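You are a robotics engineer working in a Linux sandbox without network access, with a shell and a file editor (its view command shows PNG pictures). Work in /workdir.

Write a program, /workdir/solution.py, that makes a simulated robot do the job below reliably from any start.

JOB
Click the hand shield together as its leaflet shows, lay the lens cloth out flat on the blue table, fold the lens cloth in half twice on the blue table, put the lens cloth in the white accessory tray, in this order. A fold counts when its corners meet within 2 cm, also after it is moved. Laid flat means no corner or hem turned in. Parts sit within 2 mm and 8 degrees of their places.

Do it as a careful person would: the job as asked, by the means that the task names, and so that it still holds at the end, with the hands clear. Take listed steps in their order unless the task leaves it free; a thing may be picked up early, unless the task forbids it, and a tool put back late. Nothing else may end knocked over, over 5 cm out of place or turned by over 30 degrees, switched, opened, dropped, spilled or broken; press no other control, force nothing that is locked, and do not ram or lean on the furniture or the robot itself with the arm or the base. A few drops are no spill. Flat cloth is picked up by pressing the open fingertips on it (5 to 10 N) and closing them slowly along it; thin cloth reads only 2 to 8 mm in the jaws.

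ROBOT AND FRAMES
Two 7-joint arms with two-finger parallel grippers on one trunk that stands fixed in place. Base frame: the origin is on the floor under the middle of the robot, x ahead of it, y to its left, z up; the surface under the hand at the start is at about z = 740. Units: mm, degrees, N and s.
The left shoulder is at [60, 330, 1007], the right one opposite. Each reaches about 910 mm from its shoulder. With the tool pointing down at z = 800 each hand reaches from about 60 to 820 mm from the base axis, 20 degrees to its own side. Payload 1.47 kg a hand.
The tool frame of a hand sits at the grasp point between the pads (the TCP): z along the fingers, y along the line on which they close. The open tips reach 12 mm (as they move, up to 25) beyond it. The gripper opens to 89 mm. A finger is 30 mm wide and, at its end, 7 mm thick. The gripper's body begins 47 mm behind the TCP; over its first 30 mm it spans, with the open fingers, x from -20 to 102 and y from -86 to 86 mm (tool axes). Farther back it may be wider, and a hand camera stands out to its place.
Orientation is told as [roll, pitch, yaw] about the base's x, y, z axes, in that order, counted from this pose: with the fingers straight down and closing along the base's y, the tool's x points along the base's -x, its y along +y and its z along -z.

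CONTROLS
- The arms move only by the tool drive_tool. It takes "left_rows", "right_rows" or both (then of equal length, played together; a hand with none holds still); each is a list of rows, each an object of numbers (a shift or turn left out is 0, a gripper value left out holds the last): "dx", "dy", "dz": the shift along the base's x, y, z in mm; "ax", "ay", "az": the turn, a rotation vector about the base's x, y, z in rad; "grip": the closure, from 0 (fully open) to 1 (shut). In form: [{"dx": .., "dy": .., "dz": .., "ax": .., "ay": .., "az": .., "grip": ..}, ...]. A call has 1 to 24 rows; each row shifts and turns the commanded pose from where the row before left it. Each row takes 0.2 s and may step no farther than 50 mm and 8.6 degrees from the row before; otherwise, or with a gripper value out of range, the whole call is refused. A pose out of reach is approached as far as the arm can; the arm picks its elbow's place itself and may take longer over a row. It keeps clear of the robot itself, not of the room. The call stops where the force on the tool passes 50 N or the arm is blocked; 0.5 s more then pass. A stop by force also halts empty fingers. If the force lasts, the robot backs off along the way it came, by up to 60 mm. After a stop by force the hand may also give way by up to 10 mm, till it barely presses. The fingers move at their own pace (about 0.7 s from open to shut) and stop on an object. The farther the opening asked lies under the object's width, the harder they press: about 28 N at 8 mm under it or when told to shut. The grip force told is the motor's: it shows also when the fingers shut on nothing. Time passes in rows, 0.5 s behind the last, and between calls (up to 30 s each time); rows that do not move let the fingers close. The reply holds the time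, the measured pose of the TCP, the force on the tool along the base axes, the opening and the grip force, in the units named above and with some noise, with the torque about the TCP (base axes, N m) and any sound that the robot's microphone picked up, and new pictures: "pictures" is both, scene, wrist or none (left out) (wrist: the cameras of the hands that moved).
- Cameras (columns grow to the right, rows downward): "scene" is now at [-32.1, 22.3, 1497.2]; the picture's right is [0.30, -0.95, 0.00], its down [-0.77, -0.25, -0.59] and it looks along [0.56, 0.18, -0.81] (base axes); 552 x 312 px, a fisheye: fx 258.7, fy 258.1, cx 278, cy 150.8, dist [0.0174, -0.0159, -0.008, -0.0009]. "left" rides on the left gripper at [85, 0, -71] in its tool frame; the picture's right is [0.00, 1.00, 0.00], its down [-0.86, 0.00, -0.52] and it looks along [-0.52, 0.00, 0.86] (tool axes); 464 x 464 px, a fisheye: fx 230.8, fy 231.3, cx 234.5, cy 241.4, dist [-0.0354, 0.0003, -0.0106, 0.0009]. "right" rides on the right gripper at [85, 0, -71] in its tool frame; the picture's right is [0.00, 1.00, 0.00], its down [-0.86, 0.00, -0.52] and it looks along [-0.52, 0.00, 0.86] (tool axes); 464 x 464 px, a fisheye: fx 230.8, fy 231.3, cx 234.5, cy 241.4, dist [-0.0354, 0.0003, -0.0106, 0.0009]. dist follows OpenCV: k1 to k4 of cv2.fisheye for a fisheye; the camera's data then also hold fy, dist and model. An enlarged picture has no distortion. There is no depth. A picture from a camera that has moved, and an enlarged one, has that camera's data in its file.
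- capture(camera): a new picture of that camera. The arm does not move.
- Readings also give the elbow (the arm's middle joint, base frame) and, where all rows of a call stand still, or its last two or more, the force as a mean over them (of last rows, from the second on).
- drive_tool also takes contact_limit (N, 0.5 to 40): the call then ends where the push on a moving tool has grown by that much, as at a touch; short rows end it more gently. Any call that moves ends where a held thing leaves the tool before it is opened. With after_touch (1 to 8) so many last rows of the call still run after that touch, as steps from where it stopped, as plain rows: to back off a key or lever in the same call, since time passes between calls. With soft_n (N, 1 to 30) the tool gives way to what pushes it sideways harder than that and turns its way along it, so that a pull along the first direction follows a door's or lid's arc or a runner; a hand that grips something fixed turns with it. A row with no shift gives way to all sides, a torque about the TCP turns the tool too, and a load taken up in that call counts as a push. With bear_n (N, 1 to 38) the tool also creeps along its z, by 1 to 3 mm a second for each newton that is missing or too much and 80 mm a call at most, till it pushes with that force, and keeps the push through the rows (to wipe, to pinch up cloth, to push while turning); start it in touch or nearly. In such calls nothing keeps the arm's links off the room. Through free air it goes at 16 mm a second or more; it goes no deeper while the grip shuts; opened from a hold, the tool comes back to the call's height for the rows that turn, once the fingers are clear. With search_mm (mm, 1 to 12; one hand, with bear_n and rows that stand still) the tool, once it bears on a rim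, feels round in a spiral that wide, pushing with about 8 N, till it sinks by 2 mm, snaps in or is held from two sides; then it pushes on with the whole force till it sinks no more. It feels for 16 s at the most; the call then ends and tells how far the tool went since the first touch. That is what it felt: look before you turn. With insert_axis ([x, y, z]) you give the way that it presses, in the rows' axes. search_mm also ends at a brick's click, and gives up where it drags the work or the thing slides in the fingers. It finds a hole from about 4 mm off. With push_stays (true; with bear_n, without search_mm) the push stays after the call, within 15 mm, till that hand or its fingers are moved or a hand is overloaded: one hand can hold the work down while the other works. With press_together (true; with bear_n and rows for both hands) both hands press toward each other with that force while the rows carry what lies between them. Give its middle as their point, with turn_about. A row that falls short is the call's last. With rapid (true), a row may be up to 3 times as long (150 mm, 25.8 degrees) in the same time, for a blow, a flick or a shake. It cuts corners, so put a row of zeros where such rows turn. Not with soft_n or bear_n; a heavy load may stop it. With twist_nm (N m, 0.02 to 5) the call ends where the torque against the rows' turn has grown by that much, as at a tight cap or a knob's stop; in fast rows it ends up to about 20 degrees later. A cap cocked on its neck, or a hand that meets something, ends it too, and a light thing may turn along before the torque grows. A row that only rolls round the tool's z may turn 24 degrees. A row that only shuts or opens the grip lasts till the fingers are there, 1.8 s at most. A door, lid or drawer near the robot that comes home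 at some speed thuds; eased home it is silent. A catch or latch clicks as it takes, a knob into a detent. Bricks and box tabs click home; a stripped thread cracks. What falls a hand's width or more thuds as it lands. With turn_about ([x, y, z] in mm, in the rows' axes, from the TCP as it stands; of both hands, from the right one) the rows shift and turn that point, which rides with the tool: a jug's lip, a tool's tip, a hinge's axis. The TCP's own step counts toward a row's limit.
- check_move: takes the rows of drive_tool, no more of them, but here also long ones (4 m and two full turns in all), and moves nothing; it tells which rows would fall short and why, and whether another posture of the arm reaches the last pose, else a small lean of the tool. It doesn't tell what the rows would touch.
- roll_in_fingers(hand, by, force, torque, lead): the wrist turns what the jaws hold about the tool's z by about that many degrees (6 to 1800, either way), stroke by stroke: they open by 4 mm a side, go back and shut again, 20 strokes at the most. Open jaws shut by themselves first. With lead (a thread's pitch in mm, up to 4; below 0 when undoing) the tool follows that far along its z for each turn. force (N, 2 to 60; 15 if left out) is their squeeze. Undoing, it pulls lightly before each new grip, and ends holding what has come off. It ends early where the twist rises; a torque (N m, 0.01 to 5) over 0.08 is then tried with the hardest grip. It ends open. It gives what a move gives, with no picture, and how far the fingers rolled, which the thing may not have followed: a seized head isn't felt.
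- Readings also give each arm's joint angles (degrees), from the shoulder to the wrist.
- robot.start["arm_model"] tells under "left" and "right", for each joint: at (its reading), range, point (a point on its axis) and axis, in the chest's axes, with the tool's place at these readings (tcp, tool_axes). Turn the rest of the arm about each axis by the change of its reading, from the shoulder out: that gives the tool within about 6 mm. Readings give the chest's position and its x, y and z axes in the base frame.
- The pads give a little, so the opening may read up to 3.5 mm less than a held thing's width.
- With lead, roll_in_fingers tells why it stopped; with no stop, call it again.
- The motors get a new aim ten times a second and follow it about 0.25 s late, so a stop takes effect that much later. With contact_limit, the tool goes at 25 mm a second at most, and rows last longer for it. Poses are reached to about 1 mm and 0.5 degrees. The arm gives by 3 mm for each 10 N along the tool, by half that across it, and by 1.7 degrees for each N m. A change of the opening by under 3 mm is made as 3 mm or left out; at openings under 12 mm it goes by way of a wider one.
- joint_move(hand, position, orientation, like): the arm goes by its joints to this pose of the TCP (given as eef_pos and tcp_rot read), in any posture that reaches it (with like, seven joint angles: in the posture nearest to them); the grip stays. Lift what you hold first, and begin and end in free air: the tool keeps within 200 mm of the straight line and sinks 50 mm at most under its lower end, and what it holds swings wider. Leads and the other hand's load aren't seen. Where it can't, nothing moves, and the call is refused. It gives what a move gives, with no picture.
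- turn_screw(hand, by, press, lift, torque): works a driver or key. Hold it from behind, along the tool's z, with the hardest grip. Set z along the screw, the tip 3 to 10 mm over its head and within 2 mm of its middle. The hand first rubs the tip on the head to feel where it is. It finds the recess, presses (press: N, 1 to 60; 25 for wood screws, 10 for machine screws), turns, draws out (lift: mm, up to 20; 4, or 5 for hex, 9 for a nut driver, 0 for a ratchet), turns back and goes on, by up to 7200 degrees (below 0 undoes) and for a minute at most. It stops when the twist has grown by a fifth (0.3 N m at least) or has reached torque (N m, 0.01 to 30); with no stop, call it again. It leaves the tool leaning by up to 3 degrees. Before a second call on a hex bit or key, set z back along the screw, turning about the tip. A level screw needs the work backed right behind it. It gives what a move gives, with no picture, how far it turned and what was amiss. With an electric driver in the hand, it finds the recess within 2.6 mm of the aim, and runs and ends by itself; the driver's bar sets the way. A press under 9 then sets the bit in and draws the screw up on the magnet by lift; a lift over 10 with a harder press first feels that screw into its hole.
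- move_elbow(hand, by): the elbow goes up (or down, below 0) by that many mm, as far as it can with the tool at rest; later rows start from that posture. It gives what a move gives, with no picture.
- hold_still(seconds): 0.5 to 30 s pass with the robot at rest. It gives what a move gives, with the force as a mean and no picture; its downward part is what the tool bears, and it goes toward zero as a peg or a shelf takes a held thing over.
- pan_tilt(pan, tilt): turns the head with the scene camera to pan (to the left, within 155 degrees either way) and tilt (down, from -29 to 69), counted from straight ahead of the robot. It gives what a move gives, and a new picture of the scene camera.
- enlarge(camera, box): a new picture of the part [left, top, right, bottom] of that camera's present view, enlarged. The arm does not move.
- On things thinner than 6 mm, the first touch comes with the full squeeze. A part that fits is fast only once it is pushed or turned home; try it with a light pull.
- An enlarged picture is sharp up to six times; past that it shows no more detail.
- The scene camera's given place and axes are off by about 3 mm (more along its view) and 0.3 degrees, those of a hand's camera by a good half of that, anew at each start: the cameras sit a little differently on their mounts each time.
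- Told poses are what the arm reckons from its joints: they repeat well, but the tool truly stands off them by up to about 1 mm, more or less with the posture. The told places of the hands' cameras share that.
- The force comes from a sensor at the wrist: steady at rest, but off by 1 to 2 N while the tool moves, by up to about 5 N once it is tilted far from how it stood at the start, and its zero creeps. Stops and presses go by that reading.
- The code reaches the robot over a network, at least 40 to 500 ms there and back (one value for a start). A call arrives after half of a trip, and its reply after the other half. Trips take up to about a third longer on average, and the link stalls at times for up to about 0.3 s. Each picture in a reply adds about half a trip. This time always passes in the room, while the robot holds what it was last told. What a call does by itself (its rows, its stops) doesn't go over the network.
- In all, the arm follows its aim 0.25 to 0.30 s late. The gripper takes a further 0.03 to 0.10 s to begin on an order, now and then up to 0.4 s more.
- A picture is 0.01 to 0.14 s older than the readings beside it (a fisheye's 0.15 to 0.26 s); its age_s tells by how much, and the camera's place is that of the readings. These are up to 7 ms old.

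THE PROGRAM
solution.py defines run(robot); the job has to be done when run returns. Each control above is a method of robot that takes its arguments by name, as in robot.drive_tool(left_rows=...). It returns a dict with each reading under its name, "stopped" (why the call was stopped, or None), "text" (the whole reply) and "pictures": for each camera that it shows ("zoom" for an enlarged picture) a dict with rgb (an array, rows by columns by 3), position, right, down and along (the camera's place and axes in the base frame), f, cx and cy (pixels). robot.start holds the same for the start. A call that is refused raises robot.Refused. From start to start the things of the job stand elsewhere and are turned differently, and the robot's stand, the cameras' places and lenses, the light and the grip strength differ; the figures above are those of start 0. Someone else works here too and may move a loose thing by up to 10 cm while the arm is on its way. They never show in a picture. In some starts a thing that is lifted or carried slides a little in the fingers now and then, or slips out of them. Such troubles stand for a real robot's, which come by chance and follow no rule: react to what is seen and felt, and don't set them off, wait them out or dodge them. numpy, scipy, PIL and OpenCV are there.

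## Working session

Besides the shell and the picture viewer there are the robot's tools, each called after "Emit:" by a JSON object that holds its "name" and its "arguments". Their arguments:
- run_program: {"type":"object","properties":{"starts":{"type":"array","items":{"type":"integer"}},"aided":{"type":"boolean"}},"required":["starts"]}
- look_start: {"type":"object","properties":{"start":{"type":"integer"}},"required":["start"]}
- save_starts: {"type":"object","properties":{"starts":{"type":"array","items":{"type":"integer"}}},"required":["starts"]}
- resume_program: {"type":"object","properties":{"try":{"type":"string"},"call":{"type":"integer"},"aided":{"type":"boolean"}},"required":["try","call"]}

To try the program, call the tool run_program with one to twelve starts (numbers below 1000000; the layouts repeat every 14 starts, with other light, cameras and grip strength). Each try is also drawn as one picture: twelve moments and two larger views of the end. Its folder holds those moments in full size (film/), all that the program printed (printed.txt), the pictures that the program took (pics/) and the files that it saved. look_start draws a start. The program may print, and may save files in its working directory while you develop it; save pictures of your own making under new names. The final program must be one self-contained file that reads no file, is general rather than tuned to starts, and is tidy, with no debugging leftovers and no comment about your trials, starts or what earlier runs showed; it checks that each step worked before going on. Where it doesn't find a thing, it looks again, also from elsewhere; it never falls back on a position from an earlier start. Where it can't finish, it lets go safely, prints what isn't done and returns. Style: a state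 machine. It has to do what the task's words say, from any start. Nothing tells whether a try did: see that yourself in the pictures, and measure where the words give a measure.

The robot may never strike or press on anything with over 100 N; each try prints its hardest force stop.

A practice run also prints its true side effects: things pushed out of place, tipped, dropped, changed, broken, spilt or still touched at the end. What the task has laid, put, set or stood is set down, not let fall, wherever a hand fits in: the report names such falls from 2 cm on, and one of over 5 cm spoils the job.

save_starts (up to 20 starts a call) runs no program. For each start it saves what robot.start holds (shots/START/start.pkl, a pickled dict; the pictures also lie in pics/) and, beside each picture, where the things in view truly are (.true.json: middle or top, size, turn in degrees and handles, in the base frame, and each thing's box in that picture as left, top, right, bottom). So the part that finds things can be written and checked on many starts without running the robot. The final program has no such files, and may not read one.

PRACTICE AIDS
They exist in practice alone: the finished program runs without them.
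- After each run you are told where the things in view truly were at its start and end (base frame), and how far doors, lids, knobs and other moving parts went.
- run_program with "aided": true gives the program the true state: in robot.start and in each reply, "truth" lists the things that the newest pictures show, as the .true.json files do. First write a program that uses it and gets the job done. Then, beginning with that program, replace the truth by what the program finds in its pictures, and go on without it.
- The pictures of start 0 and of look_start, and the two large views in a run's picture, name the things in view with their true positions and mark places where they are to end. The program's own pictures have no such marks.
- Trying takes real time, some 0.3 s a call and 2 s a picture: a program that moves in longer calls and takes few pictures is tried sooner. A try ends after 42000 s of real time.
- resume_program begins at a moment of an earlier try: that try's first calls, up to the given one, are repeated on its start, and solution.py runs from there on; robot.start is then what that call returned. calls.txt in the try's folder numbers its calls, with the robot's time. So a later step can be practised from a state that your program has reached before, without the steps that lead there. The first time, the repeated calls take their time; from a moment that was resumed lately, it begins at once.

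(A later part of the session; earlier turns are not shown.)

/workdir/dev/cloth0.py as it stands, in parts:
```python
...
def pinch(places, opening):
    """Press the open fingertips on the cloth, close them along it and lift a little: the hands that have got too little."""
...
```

```bash
cd /workdir/dev; cat e24.py; cd ../runs; ls 040_start*/*.jsonl; cat 040_start*/pinch.jsonl | cut -c1-330
```

```text
CAP = 680
import json, random
def true_k(rig):
    t = truth(rig.last, 'lens cloth')
    return None if not t else np.array(t['own_corners'], float)
class ClothOnly(Job):
    def next_part(self): return State.MAKE_ROOM
    def survey_board(self):
        self.shield.survey(); return State.MAKE_ROOM
    def fold_once(self):
        log('== FOLD_ONCE t%.0f' % self.rig.last['t'])
        rig, cloth = self.rig, self.cloth; self.passes = []
        rig.drive({rig.left: STILL[:1]}); k = true_k(rig); c = k[:, :2].mean(0)
        self.ids = [int(np.argmax((k[:, :2] - c) @ heading(a))) for a in (-135, 135, -45, 45)]  # top near, top far, low near, low far
        cloth.fold_once(); cloth.survey(); rig.drive({rig.left: STILL[:1]}); k = true_k(rig)[self.ids]
        log('  fold1 top-low near', k[0] - k[2], 'far', k[1] - k[3], 'halved', cloth.halved)
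        if cloth.corners is None or cloth.shape.area > 0.62 * SIDE ** 2 or measures(cloth.corners)[0] < 270: raise Trouble('no strip')
        corner_shot(cloth, 1, (-50, 50)); corner_shot(cloth, 2, (50, 50))
        return State.FOLD_AGAIN
    def fold_again(self):
        log('== FOLD_AGAIN t%.0f' % self.rig.last['t'])
        try: return self.trials()
        except Trouble as e:
            log('!!', e); raise
        except Exception:
            log('!! CRASH', traceback.format_exc()); raise Trouble('crash')
    def trials(self):
        rig, cloth = self.rig, self.cloth; R, L = rig.right, rig.left
        rnd = random.Random(os.getcwd() + str(rig.last['t']))
        for cells in (15, 12, 9):
            if cells < 15: cloth.survey()
            if cloth.corners is None: raise Trouble('no strip')
            a, b = cloth.shape.middles(cloth.corners); C = cloth.corners; fwd = unit(C[3] - C[0]); line = -across(fwd); way = bearing(line)
            back = cells * 16.55 - measures(C)[0] / 2
            a, b = a - back * fwd, b - back * fwd
            a, b = [cloth.shape.outline[np.argmin(np.linalg.norm(cloth.shape.outline - p, axis=1))] @ line * line + p @ fwd * fwd for p in (a, b)]
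            p = dict(cells=cells, method=rnd.choice(['sim', 'tent', 'tent', 'tent', 'tent', 'cross', 'notch']), way=way, a=a.tolist(), b=b.tolist(), opening=40, inset=5, lean=-12, lift=0)
            if p['method'] == 'tent': p.update(lift=rnd.choice([15, 30, 45]), inset=rnd.choice([5, 5, 18, 30]), lean=rnd.choice([-12, -3]), opening=rnd.choice([40, 40, 45]))
            p['inO'] = max(14, cloth.zone(0, 60)[1] - a[1])
            pr = footing(R, a + p['inO'] * line, way + 180, 47)
            if p['method'] == 'cross': follow({L: [shifted(footing(L, b, way + 180, 3), dz=130)]}, opening=40)
            else: follow({R: [shifted(pr, dz=110)], L: [shifted(footing(L, b, way + 180, 3), dz=130)]}, opening=40)
            def look():
                follow({L: [shifted(footing(L, b, way + 180, 3), dz=30)]}, opening=40); L.drive(STILL[:1])
                with suppress(Trouble): return hems(L.look(square(b, 30, TABLE)), b, line)
                return b, -1
            hem, p['bare'] = look(); p['K0'] = true_k(rig)[self.ids].tolist()
            if length(hem - b) < 9: b = hem
            if p['method'] == 'cross':
                pl = stance(at(b - 30 * line, TABLE), way + 90); p['close'] = rnd.choice([14, 22])
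                follow({L: [shifted(pl, dz=40)]}, opening=44); settle({L: pl}, 44); press([L], 8)
                L.drive([{'grip': grip_for(44 - p['close'])}, {}]); L.move(L.aim + 30 * UP); p['bare2'] = look()[1]
                follow({R: [shifted(pr, dz=110)]}, opening=40)
            if p['method'] == 'notch':
                pinch({L: footing(L, b - 8 * line, way + 180, -12)}, 36); p['w_notch'] = L.opening
                L.move(L.aim + at(-14 * line, -4), speed=50); L.move(opening=40); L.move(L.aim + 30 * UP); p['bare2'] = look()[1]
            pl = footing(L, b - p['inset'] * line, way + 180, p['lean']); rig.drive({L: STILL[:1]}); p['K1'] = true_k(rig)[self.ids].tolist()
            if p['method'] == 'tent':
                follow({L: [shifted(pl, dz=35)]}, opening=p['opening'])
                pinch({R: pr}, 40); h = p['lift']; reach = length(b - a) - p['inO']
                R.drive(R.rows(R.aim + at((reach - math.sqrt(reach ** 2 - (h + 16) ** 2)) * line, h - 8), speed=80) + STILL[:1]); p['K2'] = true_k(rig)[self.ids].tolist()
                L.look(square(b - 25 * line, 50, TABLE))
                pinch({L: pl}, p['opening'])
            else: pinch({R: pr, L: pl}, 40)
            p['w'] = [R.opening, L.opening]
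            with suppress(Slip):
                follow({R: [shifted(pr, dz=35)], L: [shifted(pl, dz=35)]}, 80); rig.drive({R: STILL, L: STILL})
            p.update(K3=true_k(rig)[self.ids].tolist(), w3=[R.opening, L.opening], g3=[R.reading('grasp_force'), L.reading('grasp_force')], tipL=tip_of(L).tolist(), tipR=tip_of(R).tolist())
            L.look(square(b - 10 * line, 60, TABLE + 15))
            with open('pinch.jsonl', 'a') as f: print(json.dumps(p), file=f)
            log('  trial', cells, p['method'], p['w3'])
            if cells > 9:
                with suppress(Slip):
                    follow({R: [shifted(pr, dz=4)], L: [shifted(pl, dz=4)]}, 80); press([R, L], 6)
                rig.drive({arm: [{'grip': grip_for(50)}, {}] for arm in (R, L)}, bear_n=6, insert_axis=[0, 0, -1])
                rig.drive({arm: arm.rows(arm.aim + 60 * UP) for arm in (R, L)}); cloth.clear_right()
        follow({R: [shifted(pr, dz=12)], L: [shifted(pl, dz=12)]}, 80)
        grip = cloth.hang(way, 55); log('  jaws', R.opening, L.opening)
        cloth.both([cloth.crease(grip, 130, 55, 26), cloth.crease(grip, 178, 55, 11)], 110)
        let_go(rig.arms); cloth.clear_right(); cloth.survey(); rig.drive({L: STILL[:1]})
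        log('  fold2', (true_k(rig)[self.ids] - np.r_[cloth.zone.origin, 740]).round().tolist())
        return State.JUDGE_CLOTH
def run(robot):
    global PATIENCE
    PATIENCE = CAP - 90
    ClothOnly(robot).run()
040_start125/pinch.jsonl
040_start126/pinch.jsonl
040_start127/pinch.jsonl
040_start129/pinch.jsonl
040_start130/pinch.jsonl
040_start132/pinch.jsonl
040_start133/pinch.jsonl
040_start134/pinch.jsonl
{"cells": 15, "method": "sim", "way": 97.46259970505156, "a": [427.0770264220974, 208.34382711752875], "b": [405.4815468781244, 352.3968146381691], "opening": 40, "inset": 5, "lean": -12, "lift": 0, "inO": 23.15050849962904, "bare": 0.0, "K0": [[363.0, 345.0, 747.0], [657.0, 384.0, 747.0], [361.0, 345.0, 741.0], [654.0, 382.0, 7
{"cells": 12, "method": "tent", "way": 98.65669268498655, "a": [457.4355232435209, 210.52622792028455], "b": [433.0162511255947, 358.46239456282973], "opening": 40, "inset": 18, "lean": -3, "lift": 30, "inO": 20.968107696873233, "bare": 0.0, "K0": [[356.0, 342.0, 746.0], [632.0, 386.0, 748.0], [360.0, 343.0, 741.0], [631.0, 383.
{"cells": 9, "method": "tent", "way": 99.58954495929218, "a": [496.8616641060635, 214.4327732057306], "b": [469.76955174141807, 361.41721085391526], "opening": 45, "inset": 18, "lean": -3, "lift": 15, "inO": 17.06156241142719, "bare": 0.0, "K0": [[347.0, 332.0, 746.0], [621.0, 381.0, 749.0], [350.0, 334.0, 740.0], [619.0, 379.0,
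{"cells": 15, "method": "tent", "way": 97.2964339806447, "a": [397.93640480310864, 360.827890802152], "b": [377.0344260612534, 516.8404414141304], "opening": 45, "inset": 5, "lean": -3, "lift": 15, "inO": 21.956390761048226, "bare": 0.0, "K0": [[325.0, 508.0, 741.0], [613.0, 547.0, 741.0], [323.0, 482.0, 741.0], [618.0, 517.0, 7
{"cells": 12, "method": "tent", "way": 98.96539955146828, "a": [431.49932297038765, 357.76905873051265], "b": [406.811413013254, 508.66053030058254], "opening": 45, "inset": 5, "lean": -3, "lift": 45, "inO": 25.015222832687584, "bare": 0.0, "K0": [[324.0, 501.0, 744.0], [583.0, 545.0, 741.0], [309.0, 454.0, 741.0], [600.0, 508.0
{"cells": 9, "method": "tent", "way": 91.23711998214127, "a": [444.8144824230103, 355.78900376188835], "b": [434.2204599287833, 517.7761757433763], "opening": 40, "inset": 5, "lean": -3, "lift": 15, "inO": 26.995277801311886, "bare": 0.0, "K0": [[311.0, 497.0, 741.0], [578.0, 507.0, 741.0], [306.0, 454.0, 740.0], [584.0, 470.0, 
{"cells": 15, "method": "sim", "way": 97.93498868181213, "a": [432.5360548523986, 211.37789703474175], "b": [409.2189100509489, 354.473076086598], "opening": 40, "inset": 5, "lean": -12, "lift": 0, "inO": 23.06863771620158, "bare": 2.0, "K0": [[367.0, 349.0, 742.0], [658.0, 382.0, 745.0], [359.0, 337.0, 741.0], [645.0, 378.0, 74
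{"cells": 12, "method": "tent", "way": 98.50156081563284, "a": [471.7071652811702, 211.39850332695246], "b": [448.75705759711576, 356.25648232174126], "opening": 45, "inset": 18, "lean": -3, "lift": 15, "inO": 23.048031423990864, "bare": 0.0, "K0": [[368.0, 345.0, 742.0], [644.0, 380.0, 744.0], [360.0, 340.0, 741.0], [632.0, 375
{"cells": 9, "method": "sim", "way": 101.80682131288934, "a": [504.7021688584007, 218.3783219226391], "b": [468.1909612553096, 361.4804967086749], "opening": 40, "inset": 5, "lean": -12, "lift": 0, "inO": 16.06821282830424, "bare": 0.0, "K0": [[356.0, 328.0, 743.0], [619.0, 380.0, 750.0], [345.0, 316.0, 740.0], [617.0, 369.0, 74
{"cells": 15, "method": "cross", "way": 96.95814162956815, "a": [386.11889589014623, 359.40022748753404], "b": [369.1009660020117, 505.15395317565896], "opening": 40, "inset": 5, "lean": -12, "lift": 0, "inO": 23.95249839374094, "bare": 2.0, "K0": [[323.0, 499.0, 742.0], [613.0, 533.0, 747.0], [318.0, 497.0, 742.0], [612.0, 533.
{"cells": 15, "method": "tent", "way": 97.14278546689566, "a": [384.7786109233558, 357.35885818622984], "b": [366.3448064598629, 504.4298109728723], "opening": 40, "inset": 18, "lean": -12, "lift": 15, "inO": 25.99386769504514, "bare": 2.0, "K0": [[323.0, 497.0, 741.0], [612.0, 534.0, 747.0], [318.0, 495.0, 742.0], [611.0, 531.0
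{"cells": 12, "method": "tent", "way": 98.66124442949918, "a": [423.1929815353198, 354.2709716076455], "b": [397.2521208861392, 501.2799802649553], "opening": 45, "inset": 5, "lean": -3, "lift": 15, "inO": 29.081754273629485, "bare": 2.0, "K0": [[316.0, 482.0, 745.0], [589.0, 532.0, 748.0], [307.0, 472.0, 744.0], [597.0, 522.0, 
{"cells": 9, "method": "cross", "way": 100.78437773670187, "a": [458.7445959405005, 357.16509020019896], "b": [428.0081968403515, 503.40577791122587], "opening": 40, "inset": 5, "lean": -12, "lift": 0, "inO": 26.187635681076017, "bare": 0.0, "K0": [[304.0, 469.0, 742.0], [564.0, 529.0, 747.0], [292.0, 453.0, 743.0], [579.0, 512.
{"cells": 15, "method": "tent", "way": 96.20697542672487, "a": [427.3827944585366, 211.77208968607684], "b": [410.9172037593983, 357.721452997536], "opening": 40, "inset": 5, "lean": -12, "lift": 30, "inO": 20.959031207740026, "bare": 2.0, "K0": [[365.0, 350.0, 741.0], [656.0, 385.0, 745.0], [366.0, 348.0, 741.0], [660.0, 379.0,
{"cells": 12, "method": "sim", "way": 96.19177855627933, "a": [447.5701454090005, 210.68382463814683], "b": [429.0317437226694, 352.7339032462222], "opening": 40, "inset": 5, "lean": -12, "lift": 0, "inO": 22.047296255670034, "bare": 0.0, "K0": [[359.0, 331.0, 742.0], [615.0, 378.0, 743.0], [362.0, 344.0, 744.0], [630.0, 365.0, 
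{"cells": 9, "method": "tent", "way": 96.11204695599696, "a": [510.8996789275768, 214.71972540209583], "b": [489.55002361915456, 362.6822836697896], "opening": 40, "inset": 5, "lean": -12, "lift": 15, "inO": 18.011395491721032, "bare": 0.0, "K0": [[360.0, 328.0, 746.0], [628.0, 376.0, 742.0], [359.0, 334.0, 746.0], [646.0, 363.0
{"cells": 15, "method": "sim", "way": 97.79389871491605, "a": [384.5960657777166, 357.7488002052502], "b": [362.83704005239537, 503.64490895641603], "opening": 40, "inset": 5, "lean": -12, "lift": 0, "inO": 24.907230048017823, "bare": 2.0, "K0": [[317.0, 497.0, 747.0], [608.0, 535.0, 747.0], [311.0, 493.0, 741.0], [604.0, 532.0,
{"cells": 12, "method": "tent", "way": 98.67775341674704, "a": [412.76598301858564, 364.4801600877329], "b": [389.76026677758597, 503.6319118099926], "opening": 40, "inset": 30, "lean": -3, "lift": 15, "inO": 18.175870165535116, "bare": 0.0, "K0": [[321.0, 495.0, 744.0], [582.0, 533.0, 748.0], [320.0, 492.0, 741.0], [581.0, 530.
{"cells": 9, "method": "tent", "way": 102.64934951862303, "a": [448.34053064588727, 356.75079373062175], "b": [410.35269002085033, 498.52909166784957], "opening": 40, "inset": 18, "lean": -3, "lift": 15, "inO": 25.90523652264625, "bare": 14.00000000000001, "K0": [[309.0, 479.0, 742.0], [551.0, 529.0, 750.0], [298.0, 464.0, 740.0
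{"cells": 15, "method": "tent", "way": 96.968055664455, "a": [426.88839782741945, 158.01265942076253], "b": [407.48630842013296, 303.9635165920654], "opening": 40, "inset": 18, "lean": -3, "lift": 45, "inO": 23.916413271263536, "bare": 0.0, "K0": [[362.0, 296.0, 744.0], [652.0, 335.0, 741.0], [364.0, 293.0, 741.0], [656.0, 330.0
{"cells": 12, "method": "tent", "way": 99.24986960998929, "a": [462.03538506265653, 164.901533172518], "b": [435.85094903203367, 310.8714962883923], "opening": 40, "inset": 30, "lean": -12, "lift": 30, "inO": 17.027539519508082, "bare": 2.0, "K0": [[366.0, 295.0, 744.0], [615.0, 342.0, 741.0], [355.0, 285.0, 741.0], [644.0, 316.
{"cells": 9, "method": "notch", "way": 101.51543088208766, "a": [499.78705197058025, 175.84402759805127], "b": [470.44770079460227, 315.7748906387569], "opening": 40, "inset": 5, "lean": -12, "lift": 0, "inO": 14, "bare": 0.0, "K0": [[345.0, 280.0, 746.0], [596.0, 344.0, 742.0], [340.0, 277.0, 740.0], [627.0, 321.0, 741.0]], "w_
{"cells": 15, "method": "tent", "way": 96.8172859316189, "a": [428.7292514744969, 207.39832045134335], "b": [409.470363225163, 354.3673706775248], "opening": 40, "inset": 5, "lean": -12, "lift": 45, "inO": 22.970802834654705, "bare": 0.0, "K0": [[368.0, 343.0, 750.0], [656.0, 384.0, 741.0], [362.0, 345.0, 741.0], [656.0, 379.0, 
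{"cells": 12, "method": "notch", "way": 99.3641344899527, "a": [461.9298650003463, 214.2775744058253], "b": [431.3435112867186, 354.34578710495606], "opening": 40, "inset": 5, "lean": -12, "lift": 0, "inO": 16.091548880172752, "bare": 0.0, "K0": [[360.0, 330.0, 749.0], [626.0, 382.0, 741.0], [343.0, 323.0, 741.0], [630.0, 378.0,
{"cells": 9, "method": "tent", "way": 106.15747973808556, "a": [496.0278752696994, 215.52639955719985], "b": [456.90253992616755, 360.20036484433206], "opening": 40, "inset": 5, "lean": -3, "lift": 30, "inO": 14.842723728798205, "bare": 0.0, "K0": [[356.0, 333.0, 751.0], [582.0, 407.0, 741.0], [340.0, 328.0, 741.0], [587.0, 404.
```

```bash
cd /workdir/runs; python3 - <<'E'
import json,glob,numpy as np
for f in sorted(glob.glob('040_start*/pinch.jsonl')):
    for l in open(f):
        p=json.loads(l)
        if p['method'] in('tent',): continue
        K0,K1,K3=(np.array(p[k]) for k in('K0','K1','K3'))
        print(f[9:12],p['cells'],p['method'],p.get('close',''),'bare',p['bare'],p.get('bare2'),'wn',p.get('w_notch'),'w',p['w'],p['w3'],'d01',(K1-K0)[:,:2].astype(int).tolist(),'d13',(K3-K1)[:,:2].astype(int).tolist())
E
ls 040_start134/p_* | tail -30; grep -n 'trial\|pic .*look\|pic .*trials' 040_start134/log.txt 040_start129/log.txt| cut -c1-70
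```

```text
125 15 sim  bare 0.0 None wn None w [2.4, 2.0] [2.4, 2.0] d01 [[0, 0], [0, 0], [0, 0], [0, 0]] d13 [[28, 0], [-26, 2], [30, 4], [-23, 1]]
127 15 sim  bare 2.0 None wn None w [3.2, 2.6] [1.6, 2.6] d01 [[0, 0], [0, 0], [0, 0], [0, 0]] d13 [[23, -4], [-25, -5], [28, 9], [-25, -6]]
127 9 sim  bare 0.0 None wn None w [3.5, 1.6] [3.5, 1.6] d01 [[0, 0], [0, 0], [0, 0], [0, 0]] d13 [[2, 11], [-28, -6], [-1, 2], [-14, -17]]
129 15 cross 22 bare 2.0 2.0 wn None w [2.7, 2.3] [2.7, 2.3] d01 [[1, 3], [-5, 3], [3, 1], [-8, 3]] d13 [[35, -1], [-29, -4], [2, -16], [-18, -14]]
129 9 cross 14 bare 0.0 0.0 wn None w [1.7, 2.3] [1.7, 2.3] d01 [[0, 2], [4, 1], [0, 2], [-5, 2]] d13 [[5, 2], [-35, 2], [5, 3], [2, -16]]
130 12 sim  bare 0.0 None wn None w [2.4, 2.9] [2.4, 2.9] d01 [[0, 0], [0, 0], [0, 0], [0, 0]] d13 [[29, 8], [-3, -10], [25, 1], [-1, -10]]
132 15 sim  bare 2.0 None wn None w [2.4, 1.9] [1.9, 1.9] d01 [[0, 0], [0, 0], [0, 0], [0, 0]] d13 [[23, 0], [-29, -4], [27, 4], [-26, -3]]
133 9 notch  bare 0.0 0.0 wn 2.1 w [2.4, 2.4] [2.4, 2.4] d01 [[13, 14], [-27, 11], [12, 14], [-8, 7]] d13 [[19, 7], [-38, 1], [18, 8], [-14, -10]]
134 12 notch  bare 0.0 0.0 wn 2.0 w [2.3, 2.0] [2.3, 2.0] d01 [[3, 2], [-13, 8], [-1, 5], [-3, 2]] d13 [[33, 10], [-20, -5], [17, 2], [-19, -4]]
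040_start134/p_015_survey.pkl
040_start134/p_016_take_tail.pkl
040_start134/p_017_take_tail.pkl
040_start134/p_018_take_tail.pkl
040_start134/p_019_take_tail.pkl
040_start134/p_020_take_corners.pkl
040_start134/p_021_survey.pkl
040_start134/p_022_take_corners.pkl
040_start134/p_023_survey.pkl
040_start134/p_024_take_corners.pkl
040_start134/p_025_take_corners.pkl
040_start134/p_026_take_corners.pkl
040_start134/p_027_survey.pkl
040_start134/p_028_survey.pkl
040_start134/p_029_survey.pkl
040_start134/p_030_corner_shot.pkl
040_start134/p_031_corner_shot.pkl
040_start134/p_032_look.pkl
040_start134/p_033_trials.pkl
040_start134/p_034_trials.pkl
040_start134/p_035_survey.pkl
040_start134/p_036_look.pkl
040_start134/p_037_look.pkl
040_start134/p_038_trials.pkl
040_start134/p_039_survey.pkl
040_start134/p_040_look.pkl
040_start134/p_041_trials.pkl
040_start134/p_042_trials.pkl
040_start134/p_043_find.pkl
040_start134/p_044_find.pkl
040_start134/log.txt:242:  pic 032_look cloth [[287,214,1],[-1,173,10]
040_start134/log.txt:252:  pic 033_trials cloth [[279,203,1],[-8,164,7
040_start134/log.txt:260:  pic 034_trials cloth [[257,212,1],[18,157,1
040_start134/log.txt:261:  trial 15 tent [1.6, 10.5]
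040_start134/log.txt:276:  pic 036_look cloth [[257,212,1],[-9,160,9],
040_start134/log.txt:288:  pic 037_look cloth [[244,220,1],[-6,162,9],
040_start134/log.txt:298:  pic 038_trials cloth [[224,215,1],[27,172,3
040_start134/log.txt:299:  trial 12 notch [2.3, 2.0]
040_start134/log.txt:312:  pic 040_look cloth [[213,237,1],[-13,163,11
040_start134/log.txt:322:  pic 041_trials cloth [[222,217,1],[-12,149,
040_start134/log.txt:330:  pic 042_trials cloth [[211,220,1],[-12,138,
040_start134/log.txt:331:  trial 9 tent [3.5, 0.0]
040_start129/log.txt:179:  pic 023_look cloth [[291,210,7],[290,210,1]
040_start129/log.txt:188:  pic 024_look cloth [[286,213,7],[282,213,1]
040_start129/log.txt:199:  pic 025_trials cloth [[257,209,8],[264,199,
040_start129/log.txt:200:  trial 15 cross [2.7, 2.3]
040_start129/log.txt:213:  pic 027_look cloth [[259,209,8],[266,199,1]
040_start129/log.txt:373:  pic 047_look cloth [[290,211,7],[289,208,1]
040_start129/log.txt:383:  pic 048_trials cloth [[275,195,7],[274,193,
040_start129/log.txt:391:  pic 049_trials cloth [[257,205,7],[265,195,
040_start129/log.txt:392:  trial 15 tent [1.7, 2.3]
040_start129/log.txt:405:  pic 051_look cloth [[267,209,8],[275,199,1]
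040_start129/log.txt:415:  pic 052_trials cloth [[264,193,7],[271,183,
040_start129/log.txt:423:  pic 053_trials cloth [[241,207,6],[257,190,
040_start129/log.txt:424:  trial 12 tent [8.0, 2.1]
040_start129/log.txt:437:  pic 055_look cloth [[242,206,7],[257,189,1]
040_start129/log.txt:446:  pic 056_look cloth [[246,207,7],[252,191,1]
040_start129/log.txt:457:  pic 057_trials cloth [[211,209,6],[254,175,
040_start129/log.txt:458:  trial 9 cross [1.7, 2.3]
```

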